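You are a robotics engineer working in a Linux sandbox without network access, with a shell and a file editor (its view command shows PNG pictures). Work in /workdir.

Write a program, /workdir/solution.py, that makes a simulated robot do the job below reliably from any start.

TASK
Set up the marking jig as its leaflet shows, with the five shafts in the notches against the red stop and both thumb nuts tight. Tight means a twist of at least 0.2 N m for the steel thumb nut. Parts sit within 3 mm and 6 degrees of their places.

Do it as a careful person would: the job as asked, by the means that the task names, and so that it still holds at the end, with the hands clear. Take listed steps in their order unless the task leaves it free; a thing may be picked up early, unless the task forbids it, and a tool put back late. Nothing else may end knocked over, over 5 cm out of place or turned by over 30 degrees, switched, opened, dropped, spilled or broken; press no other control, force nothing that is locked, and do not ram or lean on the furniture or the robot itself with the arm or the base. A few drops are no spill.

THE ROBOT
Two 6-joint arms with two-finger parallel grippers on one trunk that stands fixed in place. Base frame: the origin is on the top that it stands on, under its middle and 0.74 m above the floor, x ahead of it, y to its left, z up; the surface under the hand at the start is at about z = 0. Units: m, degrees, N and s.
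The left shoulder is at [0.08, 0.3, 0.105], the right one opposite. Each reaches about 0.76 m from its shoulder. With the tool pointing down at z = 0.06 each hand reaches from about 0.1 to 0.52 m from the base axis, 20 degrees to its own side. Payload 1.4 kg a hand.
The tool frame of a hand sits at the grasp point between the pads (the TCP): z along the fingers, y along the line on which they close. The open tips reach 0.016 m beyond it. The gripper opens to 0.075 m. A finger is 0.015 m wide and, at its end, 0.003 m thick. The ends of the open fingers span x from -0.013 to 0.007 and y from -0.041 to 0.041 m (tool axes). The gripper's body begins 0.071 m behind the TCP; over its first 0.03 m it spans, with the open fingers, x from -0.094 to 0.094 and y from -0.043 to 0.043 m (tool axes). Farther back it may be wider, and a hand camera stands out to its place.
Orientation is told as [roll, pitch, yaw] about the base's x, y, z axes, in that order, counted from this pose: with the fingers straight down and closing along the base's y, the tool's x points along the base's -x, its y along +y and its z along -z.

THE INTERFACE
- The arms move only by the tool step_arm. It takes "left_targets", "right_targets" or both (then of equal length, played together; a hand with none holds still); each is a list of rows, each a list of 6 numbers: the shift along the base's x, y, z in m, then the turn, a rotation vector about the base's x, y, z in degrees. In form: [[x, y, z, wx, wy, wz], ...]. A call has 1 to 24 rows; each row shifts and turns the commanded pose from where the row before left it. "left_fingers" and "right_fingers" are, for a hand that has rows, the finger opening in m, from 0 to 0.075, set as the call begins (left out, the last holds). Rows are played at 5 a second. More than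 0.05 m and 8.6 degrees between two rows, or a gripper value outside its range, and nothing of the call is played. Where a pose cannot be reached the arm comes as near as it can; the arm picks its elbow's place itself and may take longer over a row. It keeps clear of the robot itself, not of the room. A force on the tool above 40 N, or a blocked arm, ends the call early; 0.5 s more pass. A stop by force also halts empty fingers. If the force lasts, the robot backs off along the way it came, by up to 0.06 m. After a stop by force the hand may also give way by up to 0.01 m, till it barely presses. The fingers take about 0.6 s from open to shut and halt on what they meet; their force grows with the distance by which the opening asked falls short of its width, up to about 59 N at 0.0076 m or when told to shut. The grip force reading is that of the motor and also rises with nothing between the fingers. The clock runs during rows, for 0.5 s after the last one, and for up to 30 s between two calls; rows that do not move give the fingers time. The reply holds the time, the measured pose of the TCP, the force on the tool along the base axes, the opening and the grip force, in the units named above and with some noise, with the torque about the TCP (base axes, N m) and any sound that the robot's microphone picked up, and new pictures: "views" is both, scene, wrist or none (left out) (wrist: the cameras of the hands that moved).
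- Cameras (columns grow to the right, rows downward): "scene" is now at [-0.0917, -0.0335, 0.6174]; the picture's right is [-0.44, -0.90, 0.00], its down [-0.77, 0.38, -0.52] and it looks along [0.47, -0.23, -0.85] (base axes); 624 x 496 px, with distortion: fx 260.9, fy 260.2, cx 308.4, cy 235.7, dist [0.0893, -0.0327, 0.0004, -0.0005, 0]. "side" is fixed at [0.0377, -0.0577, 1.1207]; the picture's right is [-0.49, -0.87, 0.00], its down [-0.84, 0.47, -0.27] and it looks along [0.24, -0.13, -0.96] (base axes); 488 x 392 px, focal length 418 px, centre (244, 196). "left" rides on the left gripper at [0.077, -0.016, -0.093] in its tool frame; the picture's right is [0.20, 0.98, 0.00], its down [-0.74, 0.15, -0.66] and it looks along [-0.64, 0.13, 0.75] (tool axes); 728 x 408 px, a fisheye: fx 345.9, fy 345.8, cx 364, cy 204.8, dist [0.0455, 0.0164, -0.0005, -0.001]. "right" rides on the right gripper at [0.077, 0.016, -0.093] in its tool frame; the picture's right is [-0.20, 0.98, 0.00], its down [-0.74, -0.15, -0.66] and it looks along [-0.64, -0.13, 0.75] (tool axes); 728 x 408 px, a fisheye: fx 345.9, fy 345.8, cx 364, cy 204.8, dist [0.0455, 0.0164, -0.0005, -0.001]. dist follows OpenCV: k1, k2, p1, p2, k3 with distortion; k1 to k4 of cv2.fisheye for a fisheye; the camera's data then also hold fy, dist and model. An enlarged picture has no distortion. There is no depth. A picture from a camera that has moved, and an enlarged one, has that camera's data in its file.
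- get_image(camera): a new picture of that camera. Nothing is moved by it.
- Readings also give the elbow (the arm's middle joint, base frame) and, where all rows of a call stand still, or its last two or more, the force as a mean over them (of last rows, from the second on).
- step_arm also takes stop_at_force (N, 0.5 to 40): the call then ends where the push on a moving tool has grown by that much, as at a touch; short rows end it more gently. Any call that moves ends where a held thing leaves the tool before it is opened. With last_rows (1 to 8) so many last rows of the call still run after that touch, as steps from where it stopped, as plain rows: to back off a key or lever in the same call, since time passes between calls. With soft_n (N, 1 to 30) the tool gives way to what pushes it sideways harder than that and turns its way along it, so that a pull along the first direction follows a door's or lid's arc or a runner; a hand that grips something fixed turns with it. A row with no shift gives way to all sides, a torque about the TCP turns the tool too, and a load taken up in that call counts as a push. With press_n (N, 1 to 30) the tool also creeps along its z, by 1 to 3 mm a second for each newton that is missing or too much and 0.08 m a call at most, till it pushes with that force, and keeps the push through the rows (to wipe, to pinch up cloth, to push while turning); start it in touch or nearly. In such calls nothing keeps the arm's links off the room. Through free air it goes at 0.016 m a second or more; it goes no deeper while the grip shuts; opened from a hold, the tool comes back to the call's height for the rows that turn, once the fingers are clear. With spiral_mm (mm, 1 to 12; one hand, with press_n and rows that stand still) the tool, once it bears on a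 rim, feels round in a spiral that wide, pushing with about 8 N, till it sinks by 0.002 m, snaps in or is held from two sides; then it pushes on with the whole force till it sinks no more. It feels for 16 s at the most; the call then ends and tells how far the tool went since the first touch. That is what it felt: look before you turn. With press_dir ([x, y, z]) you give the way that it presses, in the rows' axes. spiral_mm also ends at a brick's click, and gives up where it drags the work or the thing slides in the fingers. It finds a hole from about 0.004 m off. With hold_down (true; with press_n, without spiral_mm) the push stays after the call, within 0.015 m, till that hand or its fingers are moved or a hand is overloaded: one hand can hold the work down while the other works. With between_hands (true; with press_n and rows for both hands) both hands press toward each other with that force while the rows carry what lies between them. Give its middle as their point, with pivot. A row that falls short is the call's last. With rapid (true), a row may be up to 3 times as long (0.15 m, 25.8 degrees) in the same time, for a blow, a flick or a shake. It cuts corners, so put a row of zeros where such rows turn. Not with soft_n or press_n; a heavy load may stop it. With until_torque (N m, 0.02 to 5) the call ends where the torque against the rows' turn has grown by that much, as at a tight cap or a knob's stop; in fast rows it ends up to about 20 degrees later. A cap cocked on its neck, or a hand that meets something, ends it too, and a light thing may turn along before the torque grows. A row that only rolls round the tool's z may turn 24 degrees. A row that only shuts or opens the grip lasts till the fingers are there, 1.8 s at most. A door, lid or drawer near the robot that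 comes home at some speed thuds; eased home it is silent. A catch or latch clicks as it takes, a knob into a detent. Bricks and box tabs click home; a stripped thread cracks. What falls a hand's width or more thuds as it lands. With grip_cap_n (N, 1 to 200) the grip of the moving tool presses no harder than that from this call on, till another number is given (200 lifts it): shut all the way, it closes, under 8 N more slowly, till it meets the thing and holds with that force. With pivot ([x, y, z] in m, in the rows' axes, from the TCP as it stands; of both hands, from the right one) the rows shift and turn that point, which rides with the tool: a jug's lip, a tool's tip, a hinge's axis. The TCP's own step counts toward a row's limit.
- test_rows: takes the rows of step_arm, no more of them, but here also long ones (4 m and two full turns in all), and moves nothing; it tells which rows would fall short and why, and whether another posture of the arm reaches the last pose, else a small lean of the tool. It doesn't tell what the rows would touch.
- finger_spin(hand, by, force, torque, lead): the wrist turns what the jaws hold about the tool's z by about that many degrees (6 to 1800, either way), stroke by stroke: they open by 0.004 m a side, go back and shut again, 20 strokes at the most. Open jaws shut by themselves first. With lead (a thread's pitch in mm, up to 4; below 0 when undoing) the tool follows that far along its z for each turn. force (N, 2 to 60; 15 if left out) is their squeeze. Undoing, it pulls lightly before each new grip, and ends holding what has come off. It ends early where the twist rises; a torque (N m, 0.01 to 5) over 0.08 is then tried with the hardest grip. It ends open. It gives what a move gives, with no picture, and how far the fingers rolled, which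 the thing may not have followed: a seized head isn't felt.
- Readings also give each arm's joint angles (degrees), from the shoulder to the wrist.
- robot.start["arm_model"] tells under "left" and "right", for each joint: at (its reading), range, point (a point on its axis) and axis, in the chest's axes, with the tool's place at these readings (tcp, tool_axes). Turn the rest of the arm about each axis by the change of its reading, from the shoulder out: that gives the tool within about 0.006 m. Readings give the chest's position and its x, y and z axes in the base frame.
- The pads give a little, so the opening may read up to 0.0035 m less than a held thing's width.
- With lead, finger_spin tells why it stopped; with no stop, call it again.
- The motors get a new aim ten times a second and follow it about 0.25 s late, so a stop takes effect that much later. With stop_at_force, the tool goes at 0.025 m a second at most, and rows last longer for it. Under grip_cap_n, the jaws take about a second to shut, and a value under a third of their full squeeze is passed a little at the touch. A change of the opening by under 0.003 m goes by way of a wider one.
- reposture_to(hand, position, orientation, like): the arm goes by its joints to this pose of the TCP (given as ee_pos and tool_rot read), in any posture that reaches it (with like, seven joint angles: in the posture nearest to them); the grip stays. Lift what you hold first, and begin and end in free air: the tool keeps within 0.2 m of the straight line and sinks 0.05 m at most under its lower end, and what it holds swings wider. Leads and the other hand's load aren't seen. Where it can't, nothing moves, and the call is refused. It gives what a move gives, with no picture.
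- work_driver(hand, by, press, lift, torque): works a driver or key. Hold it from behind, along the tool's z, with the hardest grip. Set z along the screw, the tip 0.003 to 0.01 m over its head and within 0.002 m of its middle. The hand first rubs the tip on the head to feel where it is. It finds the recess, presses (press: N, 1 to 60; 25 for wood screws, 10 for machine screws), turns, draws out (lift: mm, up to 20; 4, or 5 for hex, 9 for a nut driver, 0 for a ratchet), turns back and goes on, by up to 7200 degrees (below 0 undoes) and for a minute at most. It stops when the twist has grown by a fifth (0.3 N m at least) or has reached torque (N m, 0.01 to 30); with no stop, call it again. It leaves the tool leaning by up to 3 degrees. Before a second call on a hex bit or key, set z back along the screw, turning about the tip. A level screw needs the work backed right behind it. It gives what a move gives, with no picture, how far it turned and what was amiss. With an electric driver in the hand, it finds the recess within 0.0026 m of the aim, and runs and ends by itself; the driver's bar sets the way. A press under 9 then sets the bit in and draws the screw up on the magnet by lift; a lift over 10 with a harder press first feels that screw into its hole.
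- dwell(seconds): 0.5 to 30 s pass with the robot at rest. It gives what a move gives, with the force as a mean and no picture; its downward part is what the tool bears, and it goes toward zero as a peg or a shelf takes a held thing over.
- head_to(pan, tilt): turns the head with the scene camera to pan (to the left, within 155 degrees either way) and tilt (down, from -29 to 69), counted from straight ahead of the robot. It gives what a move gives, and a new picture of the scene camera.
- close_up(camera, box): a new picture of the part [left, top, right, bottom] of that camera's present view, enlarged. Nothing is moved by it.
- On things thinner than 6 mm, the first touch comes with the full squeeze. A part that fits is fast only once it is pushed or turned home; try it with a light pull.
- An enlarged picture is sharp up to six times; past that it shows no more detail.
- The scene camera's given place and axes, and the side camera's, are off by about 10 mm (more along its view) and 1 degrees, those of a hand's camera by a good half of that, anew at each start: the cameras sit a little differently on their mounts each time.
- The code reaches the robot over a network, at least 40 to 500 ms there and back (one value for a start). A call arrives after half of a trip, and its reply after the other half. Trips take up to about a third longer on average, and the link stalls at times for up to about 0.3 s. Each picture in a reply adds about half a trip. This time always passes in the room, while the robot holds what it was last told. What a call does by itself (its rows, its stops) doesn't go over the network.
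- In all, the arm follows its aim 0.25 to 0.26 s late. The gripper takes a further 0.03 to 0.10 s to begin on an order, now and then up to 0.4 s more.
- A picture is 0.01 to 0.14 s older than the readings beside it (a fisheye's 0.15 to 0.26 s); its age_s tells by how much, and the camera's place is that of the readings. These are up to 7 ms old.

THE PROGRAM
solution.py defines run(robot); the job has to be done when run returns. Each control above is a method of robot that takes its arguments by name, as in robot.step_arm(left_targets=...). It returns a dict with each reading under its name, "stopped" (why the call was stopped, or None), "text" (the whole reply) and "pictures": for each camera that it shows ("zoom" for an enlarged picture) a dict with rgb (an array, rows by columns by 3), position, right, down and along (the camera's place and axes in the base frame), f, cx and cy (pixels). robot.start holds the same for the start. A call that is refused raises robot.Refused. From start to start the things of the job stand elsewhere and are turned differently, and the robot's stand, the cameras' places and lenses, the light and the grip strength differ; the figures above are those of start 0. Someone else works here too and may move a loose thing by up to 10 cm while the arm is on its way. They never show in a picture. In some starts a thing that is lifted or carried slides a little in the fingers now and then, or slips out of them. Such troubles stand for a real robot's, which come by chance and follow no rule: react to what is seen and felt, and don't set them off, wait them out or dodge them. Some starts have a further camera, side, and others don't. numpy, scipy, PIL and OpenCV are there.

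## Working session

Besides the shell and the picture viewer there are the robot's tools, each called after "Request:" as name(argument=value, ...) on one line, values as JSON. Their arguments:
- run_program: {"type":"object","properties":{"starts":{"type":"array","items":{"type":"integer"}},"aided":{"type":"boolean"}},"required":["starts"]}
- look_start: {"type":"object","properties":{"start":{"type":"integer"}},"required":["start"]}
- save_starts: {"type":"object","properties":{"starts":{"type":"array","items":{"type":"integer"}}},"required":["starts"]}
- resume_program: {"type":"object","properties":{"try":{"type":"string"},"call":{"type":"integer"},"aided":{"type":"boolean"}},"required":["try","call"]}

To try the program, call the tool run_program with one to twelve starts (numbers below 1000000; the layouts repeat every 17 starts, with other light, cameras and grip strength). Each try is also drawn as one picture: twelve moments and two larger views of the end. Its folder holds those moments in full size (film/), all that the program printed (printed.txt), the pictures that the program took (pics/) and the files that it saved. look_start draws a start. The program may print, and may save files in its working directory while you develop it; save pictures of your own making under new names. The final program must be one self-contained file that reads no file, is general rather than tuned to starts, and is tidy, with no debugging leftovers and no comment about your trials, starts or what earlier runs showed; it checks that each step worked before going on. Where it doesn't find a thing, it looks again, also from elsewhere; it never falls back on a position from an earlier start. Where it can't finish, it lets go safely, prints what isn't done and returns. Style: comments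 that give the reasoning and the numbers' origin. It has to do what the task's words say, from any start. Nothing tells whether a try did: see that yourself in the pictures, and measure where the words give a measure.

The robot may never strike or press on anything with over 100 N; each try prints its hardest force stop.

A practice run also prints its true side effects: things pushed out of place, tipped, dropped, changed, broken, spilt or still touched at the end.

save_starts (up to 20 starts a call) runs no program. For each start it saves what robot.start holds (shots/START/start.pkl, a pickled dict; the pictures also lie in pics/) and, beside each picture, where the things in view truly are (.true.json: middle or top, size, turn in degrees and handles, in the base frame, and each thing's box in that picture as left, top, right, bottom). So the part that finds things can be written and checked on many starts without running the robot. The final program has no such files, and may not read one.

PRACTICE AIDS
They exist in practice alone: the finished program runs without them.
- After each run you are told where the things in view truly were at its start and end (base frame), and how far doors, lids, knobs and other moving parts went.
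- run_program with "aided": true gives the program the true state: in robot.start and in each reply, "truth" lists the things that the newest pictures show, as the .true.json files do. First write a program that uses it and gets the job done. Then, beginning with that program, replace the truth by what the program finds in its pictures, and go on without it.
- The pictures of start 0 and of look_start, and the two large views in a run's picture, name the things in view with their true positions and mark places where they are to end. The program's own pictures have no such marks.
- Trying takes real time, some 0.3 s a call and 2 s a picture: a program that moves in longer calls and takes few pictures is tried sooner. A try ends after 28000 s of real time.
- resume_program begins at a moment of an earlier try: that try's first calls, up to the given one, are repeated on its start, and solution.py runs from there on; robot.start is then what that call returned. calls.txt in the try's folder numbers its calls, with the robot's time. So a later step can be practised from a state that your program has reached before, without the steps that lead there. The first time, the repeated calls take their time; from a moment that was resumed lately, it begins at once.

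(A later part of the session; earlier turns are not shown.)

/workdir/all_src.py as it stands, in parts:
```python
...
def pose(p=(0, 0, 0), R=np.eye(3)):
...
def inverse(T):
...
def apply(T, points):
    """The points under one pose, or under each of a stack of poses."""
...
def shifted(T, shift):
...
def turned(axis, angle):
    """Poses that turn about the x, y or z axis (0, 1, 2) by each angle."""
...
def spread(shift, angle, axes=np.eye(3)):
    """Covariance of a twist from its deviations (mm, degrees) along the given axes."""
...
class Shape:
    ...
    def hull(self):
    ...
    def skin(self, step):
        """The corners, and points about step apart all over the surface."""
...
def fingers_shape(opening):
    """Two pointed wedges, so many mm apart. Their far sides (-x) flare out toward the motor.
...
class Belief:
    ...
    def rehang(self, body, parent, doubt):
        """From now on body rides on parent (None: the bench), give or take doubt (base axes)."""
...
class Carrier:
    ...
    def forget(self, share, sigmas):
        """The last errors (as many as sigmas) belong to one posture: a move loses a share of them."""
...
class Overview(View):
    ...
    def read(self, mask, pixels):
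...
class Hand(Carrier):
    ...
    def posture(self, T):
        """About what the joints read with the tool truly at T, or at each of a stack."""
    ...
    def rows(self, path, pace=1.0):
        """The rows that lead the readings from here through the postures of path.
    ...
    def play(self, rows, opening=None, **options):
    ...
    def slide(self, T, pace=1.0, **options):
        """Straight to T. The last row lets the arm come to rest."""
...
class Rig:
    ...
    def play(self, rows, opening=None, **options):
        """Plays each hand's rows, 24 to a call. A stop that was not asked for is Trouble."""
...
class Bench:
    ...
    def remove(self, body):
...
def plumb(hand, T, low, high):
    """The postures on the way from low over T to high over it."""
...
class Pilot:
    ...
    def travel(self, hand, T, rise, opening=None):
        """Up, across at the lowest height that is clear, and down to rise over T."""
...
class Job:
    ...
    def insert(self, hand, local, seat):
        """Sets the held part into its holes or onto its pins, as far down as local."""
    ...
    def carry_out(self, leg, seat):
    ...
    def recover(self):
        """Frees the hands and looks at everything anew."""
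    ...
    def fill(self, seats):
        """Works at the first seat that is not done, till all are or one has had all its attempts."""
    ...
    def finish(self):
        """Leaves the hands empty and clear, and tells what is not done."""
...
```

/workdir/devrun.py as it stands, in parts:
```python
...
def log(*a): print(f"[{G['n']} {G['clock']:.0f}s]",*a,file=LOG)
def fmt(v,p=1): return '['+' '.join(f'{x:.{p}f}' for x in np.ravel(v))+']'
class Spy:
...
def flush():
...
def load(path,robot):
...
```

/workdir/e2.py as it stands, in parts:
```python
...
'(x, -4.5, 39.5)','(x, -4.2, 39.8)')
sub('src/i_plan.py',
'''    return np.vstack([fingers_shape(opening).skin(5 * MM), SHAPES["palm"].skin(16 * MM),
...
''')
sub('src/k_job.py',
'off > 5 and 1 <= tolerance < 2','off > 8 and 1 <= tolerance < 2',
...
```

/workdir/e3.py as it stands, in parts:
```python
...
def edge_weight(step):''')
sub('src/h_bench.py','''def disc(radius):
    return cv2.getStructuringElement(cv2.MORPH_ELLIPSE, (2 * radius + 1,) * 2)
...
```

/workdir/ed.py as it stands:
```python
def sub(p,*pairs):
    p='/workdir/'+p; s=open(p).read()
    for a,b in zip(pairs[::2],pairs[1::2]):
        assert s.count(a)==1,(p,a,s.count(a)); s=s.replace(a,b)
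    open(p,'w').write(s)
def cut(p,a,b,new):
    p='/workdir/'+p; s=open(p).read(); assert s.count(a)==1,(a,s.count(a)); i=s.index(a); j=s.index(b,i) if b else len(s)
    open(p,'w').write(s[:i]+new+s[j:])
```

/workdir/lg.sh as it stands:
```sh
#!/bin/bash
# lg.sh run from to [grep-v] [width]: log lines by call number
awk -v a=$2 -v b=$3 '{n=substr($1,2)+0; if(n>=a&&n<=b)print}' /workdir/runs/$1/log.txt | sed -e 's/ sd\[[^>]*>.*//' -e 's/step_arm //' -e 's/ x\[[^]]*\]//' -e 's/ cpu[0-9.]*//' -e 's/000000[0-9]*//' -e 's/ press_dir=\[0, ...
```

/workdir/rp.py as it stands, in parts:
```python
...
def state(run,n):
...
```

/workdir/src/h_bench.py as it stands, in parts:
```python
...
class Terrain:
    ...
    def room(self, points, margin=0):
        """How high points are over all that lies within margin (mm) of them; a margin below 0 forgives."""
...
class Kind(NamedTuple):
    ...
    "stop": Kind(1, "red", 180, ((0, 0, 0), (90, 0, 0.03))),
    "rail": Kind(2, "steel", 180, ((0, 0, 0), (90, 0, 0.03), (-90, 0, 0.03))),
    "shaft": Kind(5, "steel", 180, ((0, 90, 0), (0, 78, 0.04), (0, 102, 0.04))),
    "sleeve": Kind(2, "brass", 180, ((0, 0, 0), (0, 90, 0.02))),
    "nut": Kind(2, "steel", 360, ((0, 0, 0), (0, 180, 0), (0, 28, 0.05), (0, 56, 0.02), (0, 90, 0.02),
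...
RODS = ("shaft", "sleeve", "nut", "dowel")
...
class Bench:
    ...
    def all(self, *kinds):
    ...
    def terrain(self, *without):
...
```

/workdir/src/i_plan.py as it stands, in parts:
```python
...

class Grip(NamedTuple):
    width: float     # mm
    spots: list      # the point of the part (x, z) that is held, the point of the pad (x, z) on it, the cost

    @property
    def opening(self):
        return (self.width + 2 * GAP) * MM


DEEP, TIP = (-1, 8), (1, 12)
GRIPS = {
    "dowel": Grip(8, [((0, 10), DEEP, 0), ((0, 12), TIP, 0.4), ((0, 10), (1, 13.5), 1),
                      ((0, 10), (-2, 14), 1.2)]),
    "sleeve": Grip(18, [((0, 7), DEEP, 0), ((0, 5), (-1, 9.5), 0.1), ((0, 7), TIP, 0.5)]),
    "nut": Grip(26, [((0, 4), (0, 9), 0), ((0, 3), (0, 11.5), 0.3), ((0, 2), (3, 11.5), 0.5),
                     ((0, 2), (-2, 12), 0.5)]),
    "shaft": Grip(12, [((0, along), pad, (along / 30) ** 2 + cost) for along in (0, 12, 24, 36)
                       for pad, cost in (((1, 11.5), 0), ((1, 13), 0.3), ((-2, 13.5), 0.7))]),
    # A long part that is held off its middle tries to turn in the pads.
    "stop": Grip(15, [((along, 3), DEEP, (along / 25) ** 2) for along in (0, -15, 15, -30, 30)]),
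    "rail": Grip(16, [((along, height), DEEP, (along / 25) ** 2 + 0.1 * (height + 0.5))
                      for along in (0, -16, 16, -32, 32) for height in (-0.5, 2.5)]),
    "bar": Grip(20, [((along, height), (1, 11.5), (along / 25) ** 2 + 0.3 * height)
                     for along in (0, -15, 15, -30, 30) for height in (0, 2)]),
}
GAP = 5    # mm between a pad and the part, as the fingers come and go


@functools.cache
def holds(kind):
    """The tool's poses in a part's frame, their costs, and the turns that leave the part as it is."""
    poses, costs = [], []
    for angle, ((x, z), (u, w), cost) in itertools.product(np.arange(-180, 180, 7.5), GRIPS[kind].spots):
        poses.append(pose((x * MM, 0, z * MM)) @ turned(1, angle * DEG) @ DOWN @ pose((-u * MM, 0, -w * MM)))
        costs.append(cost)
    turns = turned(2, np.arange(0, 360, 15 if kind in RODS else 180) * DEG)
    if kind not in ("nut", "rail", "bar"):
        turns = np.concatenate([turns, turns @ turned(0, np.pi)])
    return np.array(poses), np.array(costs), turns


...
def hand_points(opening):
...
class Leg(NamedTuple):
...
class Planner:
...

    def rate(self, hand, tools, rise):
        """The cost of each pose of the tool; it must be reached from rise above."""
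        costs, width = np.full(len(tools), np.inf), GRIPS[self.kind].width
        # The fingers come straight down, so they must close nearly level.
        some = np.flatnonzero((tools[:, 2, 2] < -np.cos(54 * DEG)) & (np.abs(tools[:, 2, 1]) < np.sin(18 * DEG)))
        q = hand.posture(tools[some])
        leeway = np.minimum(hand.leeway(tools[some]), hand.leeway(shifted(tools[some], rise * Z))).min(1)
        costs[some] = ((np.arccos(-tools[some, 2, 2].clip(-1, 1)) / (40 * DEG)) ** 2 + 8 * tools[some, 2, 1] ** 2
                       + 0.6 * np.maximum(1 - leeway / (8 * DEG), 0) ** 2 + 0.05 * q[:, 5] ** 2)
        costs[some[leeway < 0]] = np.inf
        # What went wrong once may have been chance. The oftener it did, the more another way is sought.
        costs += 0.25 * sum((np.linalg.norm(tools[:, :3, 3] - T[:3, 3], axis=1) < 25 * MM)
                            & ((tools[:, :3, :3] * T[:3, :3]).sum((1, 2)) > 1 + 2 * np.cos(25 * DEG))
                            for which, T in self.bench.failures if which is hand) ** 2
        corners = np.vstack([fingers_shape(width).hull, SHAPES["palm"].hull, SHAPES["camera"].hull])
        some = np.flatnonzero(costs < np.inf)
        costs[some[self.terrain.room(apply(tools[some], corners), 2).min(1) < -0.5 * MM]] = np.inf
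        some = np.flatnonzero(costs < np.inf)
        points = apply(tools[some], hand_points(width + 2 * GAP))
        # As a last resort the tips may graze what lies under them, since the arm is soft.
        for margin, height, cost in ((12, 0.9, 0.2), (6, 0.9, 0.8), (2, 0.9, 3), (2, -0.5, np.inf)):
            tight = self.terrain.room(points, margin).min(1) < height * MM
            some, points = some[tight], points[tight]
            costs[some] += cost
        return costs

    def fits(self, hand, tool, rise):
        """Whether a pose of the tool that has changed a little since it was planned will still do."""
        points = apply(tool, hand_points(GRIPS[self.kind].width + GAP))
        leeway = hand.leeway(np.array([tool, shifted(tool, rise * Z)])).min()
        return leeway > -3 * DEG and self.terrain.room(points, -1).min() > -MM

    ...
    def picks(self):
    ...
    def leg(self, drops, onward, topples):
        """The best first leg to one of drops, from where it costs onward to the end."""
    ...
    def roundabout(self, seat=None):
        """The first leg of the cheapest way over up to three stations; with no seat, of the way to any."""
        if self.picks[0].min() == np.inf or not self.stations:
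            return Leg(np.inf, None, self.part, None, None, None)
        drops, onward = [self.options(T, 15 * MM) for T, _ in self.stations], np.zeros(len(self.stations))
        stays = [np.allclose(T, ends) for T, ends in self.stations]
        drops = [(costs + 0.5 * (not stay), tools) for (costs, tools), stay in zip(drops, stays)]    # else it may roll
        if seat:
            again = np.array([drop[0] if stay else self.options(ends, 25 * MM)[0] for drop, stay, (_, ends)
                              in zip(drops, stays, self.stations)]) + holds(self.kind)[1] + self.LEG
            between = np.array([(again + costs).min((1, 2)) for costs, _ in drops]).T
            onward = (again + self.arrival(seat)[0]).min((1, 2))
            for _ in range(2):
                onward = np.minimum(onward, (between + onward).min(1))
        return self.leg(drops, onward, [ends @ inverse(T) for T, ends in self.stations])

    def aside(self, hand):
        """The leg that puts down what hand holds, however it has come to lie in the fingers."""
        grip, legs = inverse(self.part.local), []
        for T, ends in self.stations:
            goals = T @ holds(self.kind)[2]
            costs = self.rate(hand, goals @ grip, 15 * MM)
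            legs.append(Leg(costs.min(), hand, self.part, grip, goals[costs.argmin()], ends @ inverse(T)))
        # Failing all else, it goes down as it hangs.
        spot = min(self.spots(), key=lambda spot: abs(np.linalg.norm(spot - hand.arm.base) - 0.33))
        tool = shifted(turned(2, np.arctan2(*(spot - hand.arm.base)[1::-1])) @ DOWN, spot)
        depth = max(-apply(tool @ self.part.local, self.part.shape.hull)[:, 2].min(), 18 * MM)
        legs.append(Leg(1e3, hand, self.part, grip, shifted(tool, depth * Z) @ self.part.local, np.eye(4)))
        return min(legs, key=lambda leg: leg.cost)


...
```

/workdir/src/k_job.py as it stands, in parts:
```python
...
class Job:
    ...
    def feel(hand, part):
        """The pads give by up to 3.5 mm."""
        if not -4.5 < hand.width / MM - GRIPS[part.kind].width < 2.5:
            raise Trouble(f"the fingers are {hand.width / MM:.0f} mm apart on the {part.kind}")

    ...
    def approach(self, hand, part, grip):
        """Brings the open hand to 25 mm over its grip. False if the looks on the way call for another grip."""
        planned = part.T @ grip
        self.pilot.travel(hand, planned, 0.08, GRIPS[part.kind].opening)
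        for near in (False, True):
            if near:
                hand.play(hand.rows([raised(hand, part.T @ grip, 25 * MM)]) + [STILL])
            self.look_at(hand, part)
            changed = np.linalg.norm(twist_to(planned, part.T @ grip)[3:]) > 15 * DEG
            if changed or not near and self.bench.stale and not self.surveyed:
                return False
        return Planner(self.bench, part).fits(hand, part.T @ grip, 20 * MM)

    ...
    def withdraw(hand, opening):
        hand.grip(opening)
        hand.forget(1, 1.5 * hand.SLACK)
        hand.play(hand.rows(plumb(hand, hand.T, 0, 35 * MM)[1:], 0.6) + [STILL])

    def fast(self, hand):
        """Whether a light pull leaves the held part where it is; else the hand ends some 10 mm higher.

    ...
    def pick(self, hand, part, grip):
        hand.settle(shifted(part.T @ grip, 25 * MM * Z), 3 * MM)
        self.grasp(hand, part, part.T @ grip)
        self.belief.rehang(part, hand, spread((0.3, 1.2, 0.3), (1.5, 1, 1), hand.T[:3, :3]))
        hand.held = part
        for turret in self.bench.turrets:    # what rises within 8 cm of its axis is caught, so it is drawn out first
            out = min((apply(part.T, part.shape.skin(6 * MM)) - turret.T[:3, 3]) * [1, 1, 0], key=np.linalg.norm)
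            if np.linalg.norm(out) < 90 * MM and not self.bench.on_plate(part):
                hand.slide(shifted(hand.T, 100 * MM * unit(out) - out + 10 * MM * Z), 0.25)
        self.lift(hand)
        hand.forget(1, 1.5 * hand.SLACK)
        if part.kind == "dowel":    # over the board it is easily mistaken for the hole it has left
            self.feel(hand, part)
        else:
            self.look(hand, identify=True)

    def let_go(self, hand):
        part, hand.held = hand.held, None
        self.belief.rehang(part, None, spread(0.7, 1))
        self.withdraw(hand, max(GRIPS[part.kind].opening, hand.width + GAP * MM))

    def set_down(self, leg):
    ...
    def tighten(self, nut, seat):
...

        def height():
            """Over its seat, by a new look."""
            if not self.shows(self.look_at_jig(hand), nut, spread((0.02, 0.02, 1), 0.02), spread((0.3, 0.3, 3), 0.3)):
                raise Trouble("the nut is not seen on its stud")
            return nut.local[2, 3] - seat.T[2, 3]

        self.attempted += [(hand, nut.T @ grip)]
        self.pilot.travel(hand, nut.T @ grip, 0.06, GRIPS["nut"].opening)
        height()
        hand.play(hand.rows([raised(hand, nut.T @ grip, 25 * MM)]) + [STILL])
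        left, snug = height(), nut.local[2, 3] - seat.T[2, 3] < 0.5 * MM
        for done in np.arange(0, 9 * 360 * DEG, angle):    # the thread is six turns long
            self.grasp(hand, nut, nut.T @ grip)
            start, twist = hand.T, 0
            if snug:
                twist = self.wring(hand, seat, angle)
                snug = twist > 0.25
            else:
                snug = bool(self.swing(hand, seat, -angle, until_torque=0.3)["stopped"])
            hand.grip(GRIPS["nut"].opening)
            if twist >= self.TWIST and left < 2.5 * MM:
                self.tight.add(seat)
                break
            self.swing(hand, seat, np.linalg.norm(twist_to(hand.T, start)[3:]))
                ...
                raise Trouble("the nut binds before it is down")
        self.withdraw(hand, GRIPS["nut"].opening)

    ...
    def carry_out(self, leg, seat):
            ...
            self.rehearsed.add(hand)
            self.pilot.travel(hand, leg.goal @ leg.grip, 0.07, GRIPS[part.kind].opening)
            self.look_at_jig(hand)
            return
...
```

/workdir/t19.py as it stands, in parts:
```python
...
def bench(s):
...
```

```bash
cd /workdir && cat > e1.py <<'E'
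from ed import *
sub('src/i_plan.py','''        costs[some[leeway < 0]] = np.inf
''','''        # Swivelled inward by over 80 degrees, the arm gets so near the mast that the robot often halts it.
        costs[some] += np.maximum(-np.sign(hand.arm.base[1]) * q[:, 0] / DEG - 78, 0) ** 2 / 100
        costs[some[leeway < 0]] = np.inf
''')
sub('src/h_bench.py','''"sleeve": Kind(2, "brass", 180, ((0, 0, 0), (0, 90, 0.02))),''','''"sleeve": Kind(2, "brass", 180, ((0, 0, 0), (0, 90, 0.02), (0, 62, 0.05), (0, 118, 0.05))),''')
E
python3 e1.py; grep -E 'LEG|TROUBLE' runs/024_start78/log.txt | cut -c1-200 | sed -n 4,10p; ./lg.sh 024_start78 146 175 'orient\|see [a-z]* s' 170;  ./lg.sh 024_start83 270 286 'orient\|see [a-z]* s' 170; grep -n "def novelty" -A8 src/e_view.py
```

```text
[85 130s] LEG stop right cost0.1 last=True from[230 -324 13] tilt0 to[335 -92 29] tilt0 grip[1 0 11] cpu101
[90 146s] LEG stop right cost0.1 last=True from[230 -324 13] tilt0 to[335 -92 29] tilt0 grip[1 -0 11] cpu102
[115 183s] LEG rail right cost0.4 last=True from[381 -429 11] tilt0 to[301 -92 26] tilt0 grip[1 0 7] cpu109
[141 222s] LEG rail left cost0.1 last=True from[76 -139 11] tilt8 to[253 -92 26] tilt8 grip[2 0 7] cpu115
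[159 254s] TROUBLE the rail is not seen in the fingers
[179 279s] LEG rail left cost0.5 last=True from[497 309 11] tilt7 to[254 -92 26] tilt8 grip[-2 0 7] cpu138
[207 336s] LEG sleeve left cost0.4 last=True from[150 -108 15] tilt8 to[277 12 31] tilt7 grip[-0 2 15] cpu146
[146] look tool[76.2 -141.7 101.6] rail@plate[46.2 -206.6 11.5] z[-0.002 -0.019 1.000] TRUE[46.0 -207.0 11.0] tilt0
[147] .  l3[-0.2 4.0 -55.6 -0.1 -0.2 0.2] ->[79.1 -116.8 46.6][-0.5 -4.9 -100.6] F[1 0 0] M[0.02 0.03 -0.02] w25.6 
[148] PICK
[148] look tool[75.2 -132.8 42.0] rail@plate[45.6 -207.2 11.6] z[-0.002 -0.016 1.000] TRUE[46.0 -207.0 11.0] tilt0
[149] .  l2[-0.1 -2.4 1.1 -0.1 0.2 0.1] ->[78.9 -119.1 50.4][-0.4 -5.3 -100.6] F[-1 8 -2] M[-0.04 0.04 -0.04] w25.6 
[150] .  l4[-0.7 0.8 -27.6 0.2 0.1 0.0] ->[78.7 -120.2 24.6][-0.7 -5.4 -100.5] F[1 -1 0] M[0.02 0.01 0.02] w25.6 
[151] . f=0.0 l3 ->[78.6 -120.5 24.3][-0.6 -5.5 -100.5] F[-1 -4 2] M[0.14 -0.01 0.00] w15.7 
[152] .  l4[1.9 22.3 11.4 -0.4 0.0 -0.2] ->[79.7 -96.4 26.1][-0.8 -4.6 -100.4] F[-0 -2 -2] M[0.01 -0.02 0.02] w15.7 
[153] .  l7[0.2 0.2 31.4 -0.1 0.0 0.0] ->[79.5 -94.3 46.0][-1.0 -3.3 -100.5] F[-1 3 -9] M[0.47 -0.07 0.02] w15.6 
[154] .  l2[0.2 -1.0 2.6 -1.1 0.0 0.1] ->[79.4 -95.1 45.9][-1.0 -3.8 -100.5] F[0 -5 -7] M[0.58 -0.06 -0.02] w15.7 
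[155] .  l2[0.3 -0.6 4.1 -0.7 -0.1 0.1] ->[78.6 -94.0 47.0][-1.4 -3.9 -100.5] F[-0 -2 -5] M[0.04 -0.06 -0.09] w15.7 
[156] .  l2[1.2 -2.1 3.6 -0.7 -0.4 0.2] ->[78.1 -93.5 48.3][-1.4 -4.0 -100.5] F[0 -0 -7] M[0.21 0.01 -0.06] w15.9 
[157] see rail* s0.67 n353 z3.4 off[0.1 -0.6 0.2 4.5 -1.1 -0.3]
[157] INSERT
[157] look tool[71.9 -109.3 42.7] held[-0.4 -0.1 7.6] z[-0.21 -0.01 -0.98] rail@plate[18.1 -211.1 35.0] z[0.103 -0.027 0.994] TRUE[18.0 -210.0 34.0] tilt7
[158] .  l9[175.3 18.2 37.1 -5.6 2.1 10.9] ->[255.6 -79.6 98.6][-2.5 -11.3 -88.7] F[3 -4 -0] M[0.01 0.00 0.01] w15.9 
[159] see rail* s0.12 n348 z2.0 off[0.0 -0.0 -0.4 1.9 0.1 -0.1]
[159] see rail* s0.12 n348 z2.0 off[0.0 -0.0 -0.4 1.9 0.1 -0.1]
[159] TROUBLE the rail is not seen in the fingers
[159] RECOVER
[159] SAVED recover
[159] UNLOAD
[159] look tool[255.7 -93.8 96.7] held[-0.4 -0.1 7.6] z[-0.21 -0.01 -0.98] rail@plate[4.1 -27.3 90.2] z[-0.020 -0.003 1.000] TRUE[5.0 -25.0 90.0] tilt17
[160] . f=0.0 l3 ->[255.6 -79.6 98.8][-2.5 -11.3 -88.7] F[2 -5 -1] M[0.01 -0.03 0.02] w15.9 
[161] .  l7[0.2 0.3 30.1 -0.0 -0.0 -0.0] ->[256.9 -80.2 139.7][-1.6 -13.0 -89.0] F[-1 2 -3] M[-0.01 -0.01 0.03] w15.9 
[162] .  l3[-1.9 1.0 -16.1 1.6 0.9 0.1] ->[255.3 -79.7 123.4][-2.5 -11.4 -88.8] F[-1 1 -1] M[0.04 -0.02 -0.03] w15.9 
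[163] .  l20[227.4 389.5 -67.5 -0.5 3.0 89.4] ->[479.6 308.2 55.2][-0.7 -8.8 -0.2] F[2 -1 -2] M[0.04 0.02 0.00] w15.9 
[165] . press_n=8 l24 ->[489.8 308.2 29.8][-0.6 -12.4 -0.2] F[-1 -0 4] M[0.05 -0.36 0.00] w15.9 
[165] LET_GO
[166] . f=0.026 l3 ->[483.6 308.1 17.7][-0.6 -10.3 -0.1] F[-1 -0 0] M[0.01 -0.04 -0.02] w26.0 
[167] .  l3[-1.5 0.2 36.2 -0.0 0.1 -0.1] ->[478.1 308.2 44.6][-0.7 -9.0 -0.1] F[0 -0 -2] M[-0.02 -0.03 -0.02] w26.0 
[168] .  l21[-231.6 -9.3 464.4 0.5 -101.2 0.2] ->[250.9 299.8 511.1][-179.7 -69.8 179.6] F[0 -2 -4] M[0.00 -0.01 0.05] w26.0 
[168] SURVEY
[169] . head_to pan=0 tilt=60 
[270] look tool[282.1 237.1 97.7] shaft@plate[54.2 320.4 6.5] z[-0.111 0.993 0.031] TRUE[57.3 321.2 6.0] tilt0
[271] .  l3[-0.4 -1.3 -54.4 -0.0 0.3 -1.3] ->[294.8 246.9 45.6][-2.8 5.1 -77.7] F[0 -0 1] M[0.00 0.05 -0.03] w22.0 
[272] PICK
[272] look tool[284.7 234.9 44.8] shaft@plate[54.4 319.4 6.7] z[-0.107 0.994 0.028] TRUE[57.3 321.2 6.0] tilt0
[273] .  l4[-2.6 0.1 -25.4 -0.1 0.2 -0.6] ->[293.5 248.4 20.1][-3.2 5.2 -78.4] F[1 -0 2] M[0.04 0.09 0.03] w22.0 
[274] .  l2[-0.5 -1.3 1.4 -0.4 -0.5 0.2] ->[291.8 247.9 19.0][-3.0 5.0 -78.5] F[0 -0 0] M[0.01 0.02 -0.01] w22.0 
[275] . f=0.0 l3 ->[292.1 247.9 19.5][-2.9 4.8 -78.4] F[0 -0 0] M[0.08 0.02 0.02] w11.0 
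[276] .  l5[0.8 0.3 21.0 -0.1 -0.3 -0.0] ->[292.9 248.7 37.8][-2.8 4.7 -78.4] F[2 -2 -2] M[0.04 -0.06 0.03] w11.0 
[277] .  l2[-0.4 -0.4 6.5 0.1 0.1 -0.0] ->[292.5 248.4 44.2][-2.8 4.7 -78.4] F[0 1 -1] M[0.05 -0.04 0.02] w11.0 
[278] see shaft* s0.72 n94 z1.7 off[-0.4 0.9 -0.5 -1.3 -0.1 0.0]
[278] LAY
[278] look tool[282.9 236.7 44.3] held[1.3 0.0 13.0] z[1.00 -0.00 0.02] shaft@plate[54.1 321.2 31.6] z[-0.107 0.994 0.004] TRUE[57.3 321.2 31.0] tilt1
[279] .  l14[21.5 -322.4 50.4 -2.4 -19.6 -6.6] ->[312.6 -77.6 96.4][16.0 -1.0 -83.7] F[-4 10 -5] M[-0.07 -0.03 -0.07] w11.0 
[280] see shaft* s0.91 n98 z1.1 off[-0.3 1.3 0.2 -0.5 -0.1 -0.2]
[280] look tool[295.6 -94.3 91.6] held[2.6 0.0 12.7] z[1.00 -0.00 0.03] shaft@plate[28.0 -8.6 80.3] z[0.002 0.994 -0.110] TRUE[27.9 -10.0 80.0] tilt18
[281] .  l4[4.4 -3.4 -32.1 6.1 1.9 -0.2] ->[316.6 -78.7 64.4][14.8 5.3 -83.9] F[1 -1 -0] M[0.01 0.02 -0.01] w11.0 
[282] see shaft* s0.84 n96 z0.4 off[-0.1 0.0 0.2 -0.1 -0.0 -0.0]
[282] look tool[298.8 -95.0 56.9] held[2.7 -0.0 12.5] z[1.00 -0.00 0.03] shaft@plate[30.7 -8.4 45.9] z[0.003 1.000 -0.001] TRUE[31.0 -9.4 45.0] tilt16
[283] .  l2[2.4 -1.5 0.6 -0.1 -0.1 0.4] ->[317.8 -78.5 63.7][14.8 5.3 -83.8] F[-5 10 -4] M[-0.09 -0.03 0.05] w11.0 
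[284] .  l2[-0.3 -1.9 1.1 -0.1 0.1 0.1] ->[317.6 -79.3 64.0][14.9 5.2 -83.8] F[-2 2 -1] M[-0.02 0.03 0.03] w11.0 
[284] TROUBLE the shaft does not fit as it lies in the fingers
[284] RECOVER
[284] SAVED recover
[284] UNLOAD
[285] . f=0.0 l3 ->[317.6 -79.3 63.9][14.9 5.2 -83.8] F[-1 2 -1] M[-0.01 0.05 0.00] w11.0 
[286] .  l4[0.2 1.5 20.3 -0.1 -0.1 -0.0] ->[317.6 -77.4 67.7][15.2 4.9 -83.8] F[0 -0 -1] M[-0.04 0.03 0.01] w11.0 
279:    def novelty(self, pixels, normals):
280-        """As score, on the edges that are not yet accounted for."""
281-        u, v = self.cells(pixels)
282-        return self.unexplained[self.direction(normals), v, u].mean(-1) / 255
283-
284-    @functools.cached_property
285-    def colours(self):
286-        """Masks by name. Set against the bench's own colour, they hold in any light."""
287-        tones = np.log(cv2.GaussianBlur(self.rgb.astype(np.float32), (0, 0), 1.2) + 4)
```

```bash
cd /workdir && cat > e1.py <<'E'
from ed import *
cut('src/i_plan.py','class Grip(NamedTuple):','@functools.cache\ndef holds','''DEEP, TIP = (-1, 8), (1, 12)
GRIPS = {    # the point of the part (x, z) that is held, the point of the pad (x, z) on it, the cost
    "dowel": [((0, 10), DEEP, 0), ((0, 12), TIP, 0.4), ((0, 10), (1, 13.5), 1), ((0, 10), (-2, 14), 1.2)],
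    "sleeve": [((0, 7), DEEP, 0), ((0, 5), (-1, 9.5), 0.1), ((0, 7), TIP, 0.5)],
    "nut": [((0, 4), (0, 9), 0), ((0, 3), (0, 11.5), 0.3), ((0, 2), (3, 11.5), 0.5), ((0, 2), (-2, 12), 0.5)],
    "shaft": [((0, along), pad, (along / 30) ** 2 + cost) for along in (0, 12, 24, 36)
              for pad, cost in (((1, 11.5), 0), ((1, 13), 0.3), ((-2, 13.5), 0.7))],
    # A long part that is held off its middle tries to turn in the pads.
    "stop": [((along, 3), DEEP, (along / 25) ** 2) for along in (0, -15, 15, -30, 30)],
    "rail": [((along, height), DEEP, (along / 25) ** 2 + 0.1 * (height + 0.5))
             for along in (0, -16, 16, -32, 32) for height in (-0.5, 2.5)],
    "bar": [((along, height), (1, 11.5), (along / 25) ** 2 + 0.3 * height)
            for along in (0, -15, 15, -30, 30) for height in (0, 2)],
}
GAP = 5    # mm between a pad and the part, as the fingers come and go


def girth(part):
    """The part's width between the pads, in mm. A long one that has fallen on its side is taken by its height."""
    sideways = abs(part.local[1, 2] if isinstance(part.parent, Hand) else part.T[2, 1]) > 0.7
    return round(np.ptp(part.shape.hull[:, 2 if sideways and part.kind not in RODS else 1]) / MM)


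def opening_for(part):
    return (girth(part) + 2 * GAP) * MM


''')
sub('src/i_plan.py','GRIPS[kind].spots','GRIPS[kind]',
'''    def rate(self, hand, tools, rise):
        """The cost of each pose of the tool; it must be reached from rise above."""
        costs, width = np.full(len(tools), np.inf), GRIPS[self.kind].width
        # The fingers come straight down, so they must close nearly level.
        some = np.flatnonzero((tools[:, 2, 2] < -np.cos(54 * DEG)) & (np.abs(tools[:, 2, 1]) < np.sin(18 * DEG)))
''','''    def rate(self, hand, tools, rise, tipping=False):
        """The cost of each pose of the tool; it must be reached from rise above."""
        costs, width = np.full(len(tools), np.inf), girth(self.part)
        # The fingers come straight down, so they must close nearly level.
        steady = (tools[:, 2, 2] < -np.cos(54 * DEG)) & (np.abs(tools[:, 2, 1]) < np.sin(18 * DEG))
        some = np.flatnonzero(steady | tipping)
''','hand_points(GRIPS[self.kind].width + GAP)','hand_points(girth(self.part) + GAP)',
'''        if self.picks[0].min() == np.inf or not self.stations:
''','''        if self.kind not in RODS and (self.part.T @ holds(self.kind)[2])[:, 2, 2].max() < 0.7:
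            return self.righting()
        if self.picks[0].min() == np.inf or not self.stations:
''',
'''    def aside(self, hand):''','''    def righting(self):
        """The leg that tips a fallen long part a quarter turn toward upright.

        It is held by its top 6 mm, so that no finger gets under its lower edge, and is let go
        7 degrees past its balance on that edge.
        """
        shape, T = self.part.shape, self.part.T
        quarters = round(np.arctan2(T[2, 1], T[2, 2]) / (np.pi / 2))
        lying, sense = turned(0, quarters * np.pi / 2), -np.sign(quarters)
        _, width, height = np.ptp(apply(lying, shape.hull), axis=0)
        tipped, ends = turned(0, sense * np.array([np.arctan2(width, height) + 7 * DEG, np.pi / 2])) @ lying
        edge = shape.hull[apply(tipped, shape.hull)[:, 2].argmin()] * [0, 1, 1]
        tipped, ends = tipped @ pose(-edge), ends @ pose(-edge)
        grips = np.array([inverse(lying) @ pose((along * MM, 0, height / 2 - 6 * MM)) @ turned(1, lean * DEG)
                          @ turned(2, flip) @ DOWN @ pose((-MM, 0, -15.8 * MM))
                          for along in ((-16, 16) if self.kind == "rail" else (0,))    # beside the middle notch
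                          for lean in range(-30, 31, 15) for flip in (0, np.pi)])
        places = np.array([pose((x, y, 0)) @ turned(2, heading * DEG) for x in np.arange(0.12, 0.5, 0.04)
                           for y in np.arange(-0.6, 0.61, 0.04) for heading in range(0, 360, 20)])
        places = places[self.terrain.room(apply(places @ tipped, shape.skin(10 * MM)), 20).min(1) > -MM]
        best = Leg(np.inf, None, self.part, None, None, None)
        for hand in self.hands:
            near = places[np.abs(np.linalg.norm(places[:, :3, 3] - hand.arm.base, axis=1) - 0.33) < 0.12]
            for grip, cost in zip(grips, self.rate(hand, T @ grips, 25 * MM)):
                if cost < np.inf and len(near):
                    # The lower finger opens against the bench and lifts the soft arm by so much.
                    costs = cost + self.rate(hand, shifted(near @ tipped @ grip, 6 * MM * Z), 15 * MM, True)
                    goal, rest = near[costs.argmin()] @ np.array([tipped, ends])
                    if costs.min() < best.cost:
                        best = Leg(costs.min(), hand, self.part, grip, goal, rest @ inverse(goal))
        return best

    def aside(self, hand):''')
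sub('src/k_job.py','hand.width / MM - GRIPS[part.kind].width <','hand.width / MM - girth(part) <',
'self.pilot.travel(hand, planned, 0.08, GRIPS[part.kind].opening)','self.pilot.travel(hand, planned, 0.08, opening_for(part))',
'''        part, hand.held = hand.held, None
        self.belief.rehang(part, None, spread(0.7, 1))
        self.withdraw(hand, max(GRIPS[part.kind].opening, hand.width + GAP * MM))
''','''        part, hand.held = hand.held, None
        self.belief.rehang(part, None, spread(0.7, 1))
        self.withdraw(hand, max(opening_for(part), hand.width + GAP * MM))
''',
'''        hand.forget(1, 1.5 * hand.SLACK)
        hand.play(hand.rows(plumb(hand, hand.T, 0, 35 * MM)[1:], 0.6) + [STILL])
''','''        hand.forget(1, 1.5 * hand.SLACK)
        if abs(hand.T[2, 1]) > 0.5:    # one finger is under the part
            hand.slide(shifted(hand.T, -20 * MM * hand.T[:3, 2]), 0.2)
        hand.play(hand.rows(plumb(hand, hand.T, 0, 35 * MM)[1:], 0.6) + [STILL])
''',
'0.06, GRIPS["nut"].opening)','0.06, opening_for(nut))','hand.grip(GRIPS["nut"].opening)','hand.grip(opening_for(nut))',
'self.withdraw(hand, GRIPS["nut"].opening)','self.withdraw(hand, opening_for(nut))',
'0.07, GRIPS[part.kind].opening)','0.07, opening_for(part))',
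'''        for turret in self.bench.turrets:    # what rises within 8 cm of its axis is caught, so it is drawn out first
            out = min((apply(part.T, part.shape.skin(6 * MM)) - turret.T[:3, 3]) * [1, 1, 0], key=np.linalg.norm)
''','''        # What rises within 8 cm of a turret's axis, or 11 cm beside it, is caught. So it is drawn out first.
        for turret in self.bench.turrets:
            offsets = (apply(part.T, part.shape.skin(6 * MM)) - turret.T[:3, 3]) * [1, 1, 0]
            out = min(offsets - offsets.clip(-30 * MM, 30 * MM) * Y, key=np.linalg.norm)
''')
sub('src/h_bench.py','((0, 0, 0), (90, 0, 0.03), (-90, 0, 0.03))','((0, 0, 0), (90, 0, 0.03), (-90, 0, 0.03), (180, 0, 0.06))')
sub('src/e_view.py','v, u].mean(-1) / 255\n\n    @functools.cached_property\n    def colours','v, u].sum(-1) / 255 / max(len(normals), 1)\n\n    @functools.cached_property\n    def colours')
E
python3 e1.py; grep -n "GRIPS\[" src/* devrun.py; cat > t67.py <<'E'
from t30 import *
job=state('024_start70',91); b=job.bench
for t in b.things: print(t.kind,np.round(t.at*1e3),np.round(t.T[2,:3],2),t.seat and 'seated')
for p in b.all('stop')+b.all('rail'):
  T0=p.T
  for roll in ((0,) if p.kind=='stop' else (90,-90,180)):
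    p.T=T0@turned(0,roll*DEG); p.T=shifted(p.T,-apply(p.T,p.shape.hull)[:,2].min()*Z)
    t0=time.time(); leg=Planner(b,p).roundabout(SEATS[2])
    if leg.hand is None: print('none'); continue
    E=leg.topple@leg.goal
    print(p.kind,roll,girth(p),round(leg.cost,1),leg.hand.name,np.round(leg.goal[:3,3]*1e3),'pick q',np.round(leg.hand.posture(p.T@leg.grip)/DEG),'drop q',np.round(leg.hand.posture(leg.goal@leg.grip)/DEG),'ends',np.round(E[2],3),round(time.time()-t0,1),'low',np.round(apply(leg.goal@leg.grip,fingers_shape(girth(p)).hull)[:,2].min()*1e3,1))
  p.T=T0
E
OMP_NUM_THREADS=1 python3 t67.py
```

```text
src/i_plan.py:39:    for angle, ((x, z), (u, w), cost) in itertools.product(np.arange(-180, 180, 7.5), GRIPS[kind]):
plate [ 317. -159.   -0.] [ 0. -0.  1.] None
board [419.  85.  -0.] [0. 0. 1.] None
rack [291.  82.   0.] [-0. -0.  1.] None
leaflet [ 515. -175.    1.] [ 0.   -0.01  1.  ] None
leaflet [543. 685.  -0.] [0. 0. 1.] None
bar [ 434. -162.    6.] [ 0. -0.  1.] None
rail [ 168. -224.   11.] [0. 0. 1.] None
rail [ 186. -491.   11.] [0.   0.01 1.  ] None
shaft [182. 223.   6.] [-1.   -0.    0.04] None
shaft [287.  50.  20.] [-0.    1.    0.03] None
shaft [284.  18.  20.] [-0.    1.    0.03] None
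shaft [291.  82.  20.] [-0.    1.    0.03] None
shaft [86. 52.  6.] [-1.  0.  0.] None
sleeve [510. 195.  15.] [0. 0. 1.] None
sleeve [ 450. -107.   16.] [ 0.01 -0.01  1.  ] None
nut [484. -52.   9.] [-0.03 -0.   -1.  ] None
nut [377.  19.  24.] [-0.02  0.    1.  ] None
dowel [ 369. -206.   22.] [-0. -0.  1.] seated
dowel [ 371. -115.   22.] [ 0. -0.  1.] seated
stop [ 414. -308.    7.] [-0.  1. -0.] None
stop 0 28 9.9 right [ 321. -598.   16.] pick q [ 2. 33. 85. 61.  0.  1.] drop q [-20.  41. 100.  36. -69.  -2.] ends [0.   0.   1.   0.01] 0.2 low 0.6
rail 90 22 8.5 right [ 321. -598.   14.] pick q [ 59. -19. 143.  55.   1.  53.] drop q [-21.  41.  95.  40. -61.   1.] ends [-0.   -0.    1.    0.01] 0.3 low 2.4
rail -90 22 8.5 right [ 279. -401.   14.] pick q [ 59. -19. 143.  55.   1.  53.] drop q [-61.  14. 137.  32.  60.   0.] ends [0.   0.   1.   0.01] 0.3 low 2.4
rail 180 16 4.9 right [ 279. -481.   14.] pick q [ 58. -19. 142.  56.   1.  53.] drop q [-62.  20. 115.  47.  42.  -0.] ends [ 0.   -1.    0.    0.01] 0.3 low 9.8
rail 90 22 8.4 right [ 279. -401.   14.] pick q [-57.   7. 121.  52.  -1. -24.] drop q [-61.  14. 137.  32.  60.   0.] ends [-0.    0.    1.    0.01] 0.2 low 2.4
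rail -90 22 8.4 right [ 321. -598.   14.] pick q [-57.   7. 121.  52.  -1. -24.] drop q [-21.  41.  95.  40. -61.   1.] ends [-0.   -0.    1.    0.01] 0.2 low 2.4
rail 180 16 4.9 right [ 201. -518.   14.] pick q [-57.   6. 120.  53.  -1. -24.] drop q [-22.   9. 130.  38. -43.   1.] ends [-0.   -1.   -0.    0.01] 0.3 low 9.8
```

```bash
cd /workdir; cat > solution.py <<'E'
import sys; sys.path.insert(0,'/workdir')
from devrun import *
Job.ATTEMPTS=5
def run(robot):
    job=load('/workdir/runs/024_start70/state91.pkl',Spy(robot))
    try:
        job.fill(SEATS[:3])
        # a rail is tipped over on purpose, to be set right again
        for sense in (90,-90):
            p=[t for t in job.bench.all('rail') if not t.seat][0]
            log('KNOCK',sense)
            T0=p.T; p.T=T0@turned(0,0)
            src=Planner.righting
            import inspect,lib
            code=open('/workdir/src/i_plan.py').read(); a=code.index('    def righting'); b=code.index('    def aside')
            body=code[a:b].replace('-np.sign(quarters)',str(np.sign(sense)))
            ns={}; exec('class K:\n'+body,lib.__dict__,ns)
            leg=ns['K'].righting(Planner(job.bench,p))
            job.surveyed=True
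            try: job.carry_out(leg,SEATS[3])
            except Trouble: pass
            job.bench.remove(p) if p in job.bench.things else 0
            job.bench.stale=True
            ok=[t for t in job.bench.all('rail') if not t.seat]
            job.recover()
            for t in job.bench.all('rail'): log('RAIL',fmt(t.at*1e3),fmt(t.T[2,:3],2))
        job.fill(SEATS[:5]); job.finish(); flush()
    except Exception:
        log(traceback.format_exc()); print(traceback.format_exc()[-600:])
E
```

```text
(no output)
```

Request:
resume_program(try="024_start70", call=91, aided=true)

```text
start 70: the program ran to its end; ended at 381 s after 156 calls; force stops 0; side effects: none; picture: runs/031_start70/film.png
truly, at the start (base frame, m): jig plate middle [0.325, -0.14, 0.033], turned -90.0 degrees; locating dowel middle [0.392, 0.163, 0.021], turned -90.0 degrees; brass sleeve middle [0.456, -0.085, 0.016], turned -23.0 degrees; notched rail middle [0.177, -0.208, 0.011], turned 115.0 degrees; locating dowel middle [0.448, 0.163, 0.021], turned -90.0 degrees; brass sleeve middle [0.509, 0.218, 0.016], turned 93.0 degrees; notched rail middle [0.201, -0.474, 0.011], turned 103.0 degrees; red stop middle [0.435, -0.396, 0.014], turned 110.0 degrees; clamp bar middle [0.441, -0.14, 0.006], turned 99.0 degrees; steel shaft middle [0.089, 0.067, 0.006], turned -1.0 degrees; steel shaft middle [0.182, 0.238, 0.006], turned -93.0 degrees; steel shaft middle [0.293, 0.1, 0.02], turned -95.0 degrees; steel shaft middle [0.29, 0.068, 0.02], turned -95.0 degrees; steel shaft middle [0.287, 0.036, 0.02], turned -95.0 degrees; steel thumb nut middle [0.381, 0.039, 0.024], turned 57.0 degrees; steel thumb nut middle [0.488, -0.029, 0.01], turned 55.0 degrees
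truly, at the end (base frame, m): jig plate middle [0.325, -0.14, 0.033], turned -90.0 degrees; locating dowel middle [0.378, -0.185, 0.022], turned -109.0 degrees; brass sleeve middle [0.456, -0.085, 0.016], turned -23.0 degrees; notched rail middle [0.168, -0.205, 0.011], turned 118.0 degrees; locating dowel middle [0.378, -0.095, 0.022], turned -101.0 degrees; brass sleeve middle [0.509, 0.218, 0.016], turned 93.0 degrees; notched rail middle [0.201, -0.474, 0.011], turned 103.0 degrees; red stop middle [0.348, -0.372, 0.008], turned 122.0 degrees; clamp bar middle [0.441, -0.14, 0.006], turned 99.0 degrees; steel shaft middle [0.089, 0.067, 0.006], turned -1.0 degrees; steel shaft middle [0.182, 0.238, 0.006], turned -93.0 degrees; steel shaft middle [0.293, 0.1, 0.02], turned -95.0 degrees; steel shaft middle [0.29, 0.068, 0.02], turned -95.0 degrees; steel shaft middle [0.287, 0.036, 0.02], turned -95.0 degrees; steel thumb nut middle [0.381, 0.04, 0.024], turned 56.0 degrees; steel thumb nut middle [0.488, -0.029, 0.01], turned 55.0 degrees
At the stop: the stop is not where it was.
At the stop: the stop is not where it was.
At the stop: the stop is not where it was.
At the stop: the stop is not where it was.
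At the stop: the stop is not where it was.
  r=f(self,*a,**k)
  File "/workdir/devrun.py", line 33, in g
    r=f(self,*a,**k)
  File "/workdir/all_src.py", line 2344, in recover
    self.free_hands()
    ~~~~~~~~~~~~~~~^^
  File "/workdir/all_src.py", line 2335, in free_hands
    self.unload(hand)
    ~~~~~~~~~~~^^^^^^
  File "/workdir/devrun.py", line 33, in g
    r=f(self,*a,**k)
  File "/workdir/all_src.py", line 2318, in unload
    self.bench.remove(part)
    ~~~~~~~~~~~~~~~~~^^^^^^
  File "/workdir/all_src.py", line 1255, in remove
    self.things.remove(body)
    ~~~~~~~~~~~~~~~~~~^^^^^^
ValueError: list.remove(x): x not in list
```

```bash
cd /workdir; cat runs/031_start70/printed.txt | head -50; grep -E 'LEG|TROUBLE' runs/031_start70/log.txt | cut -c1-260 | head -40; ls runs/031_start70 | head -80
```

```text
At the stop: the stop is not where it was.
At the stop: the stop is not where it was.
At the stop: the stop is not where it was.
At the stop: the stop is not where it was.
At the stop: the stop is not where it was.
  r=f(self,*a,**k)
  File "/workdir/devrun.py", line 33, in g
    r=f(self,*a,**k)
  File "/workdir/all_src.py", line 2344, in recover
    self.free_hands()
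    ~~~~~~~~~~~~~~~^^
  File "/workdir/all_src.py", line 2335, in free_hands
    self.unload(hand)
    ~~~~~~~~~~~^^^^^^
  File "/workdir/devrun.py", line 33, in g
    r=f(self,*a,**k)
  File "/workdir/all_src.py", line 2318, in unload
    self.bench.remove(part)
    ~~~~~~~~~~~~~~~~~^^^^^^
  File "/workdir/all_src.py", line 1255, in remove
    self.things.remove(body)
    ~~~~~~~~~~~~~~~~~~^^^^^^
ValueError: list.remove(x): x not in list

[91 0s] LEG stop right cost9.9 last=False from[414 -308 7] tilt0 to[321 -598 16] tilt69 grip[1 17 0] cpu1
[111 183s] TROUBLE the stop is not where it was
[124 192s] LEG stop right cost10.1 last=False from[317 -607 7] tilt15 to[399 -362 16] tilt70 grip[3 17 0] cpu8
[144 230s] TROUBLE the stop is not where it was
[157 240s] LEG stop right cost9.9 last=False from[403 -350 7] tilt0 to[359 -361 16] tilt69 grip[-1 17 0] cpu15
[175 272s] TROUBLE the stop is not where it was
[188 282s] LEG stop right cost9.9 last=False from[367 -353 7] tilt0 to[358 -481 16] tilt69 grip[-1 17 0] cpu23
[206 319s] TROUBLE the stop is not where it was
[219 329s] LEG stop right cost9.9 last=False from[372 -473 7] tilt0 to[318 -401 16] tilt69 grip[-1 17 0] cpu30
[236 360s] TROUBLE the stop is not where it was
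[236 360s] LEG rail right cost4.9 last=False from[167 -224 12] tilt0 to[279 -481 14] tilt43 grip[17 0 21] cpu32
[246 380s] TROUBLE the move was stopped: stopped in row 7 (right hand): the held thing left the tool; the commanded pose is now the measured one
calls.txt
film
film.png
k0094.jpg
k0096.jpg
k0101.jpg
k0103.jpg
k0111.jpg
k0127.jpg
k0129.jpg
k0134.jpg
k0137.jpg
k0144.jpg
k0160.jpg
k0162.jpg
k0167.jpg
k0169.jpg
k0175.jpg
k0191.jpg
k0193.jpg
k0197.jpg
k0200.jpg
k0206.jpg
k0222.jpg
k0224.jpg
k0228.jpg
k0230.jpg
k0236.jpg
k0239.jpg
k0241.jpg
k0245.jpg
log.txt
pics
printed.txt
s0124.jpg
s0157.jpg
s0188.jpg
s0219.jpg
solution.py
state111.pkl
state124.pkl
state144.pkl
state157.pkl
state175.pkl
state188.pkl
state206.pkl
state219.pkl
state236.pkl
state246.pkl
state91.pkl
```

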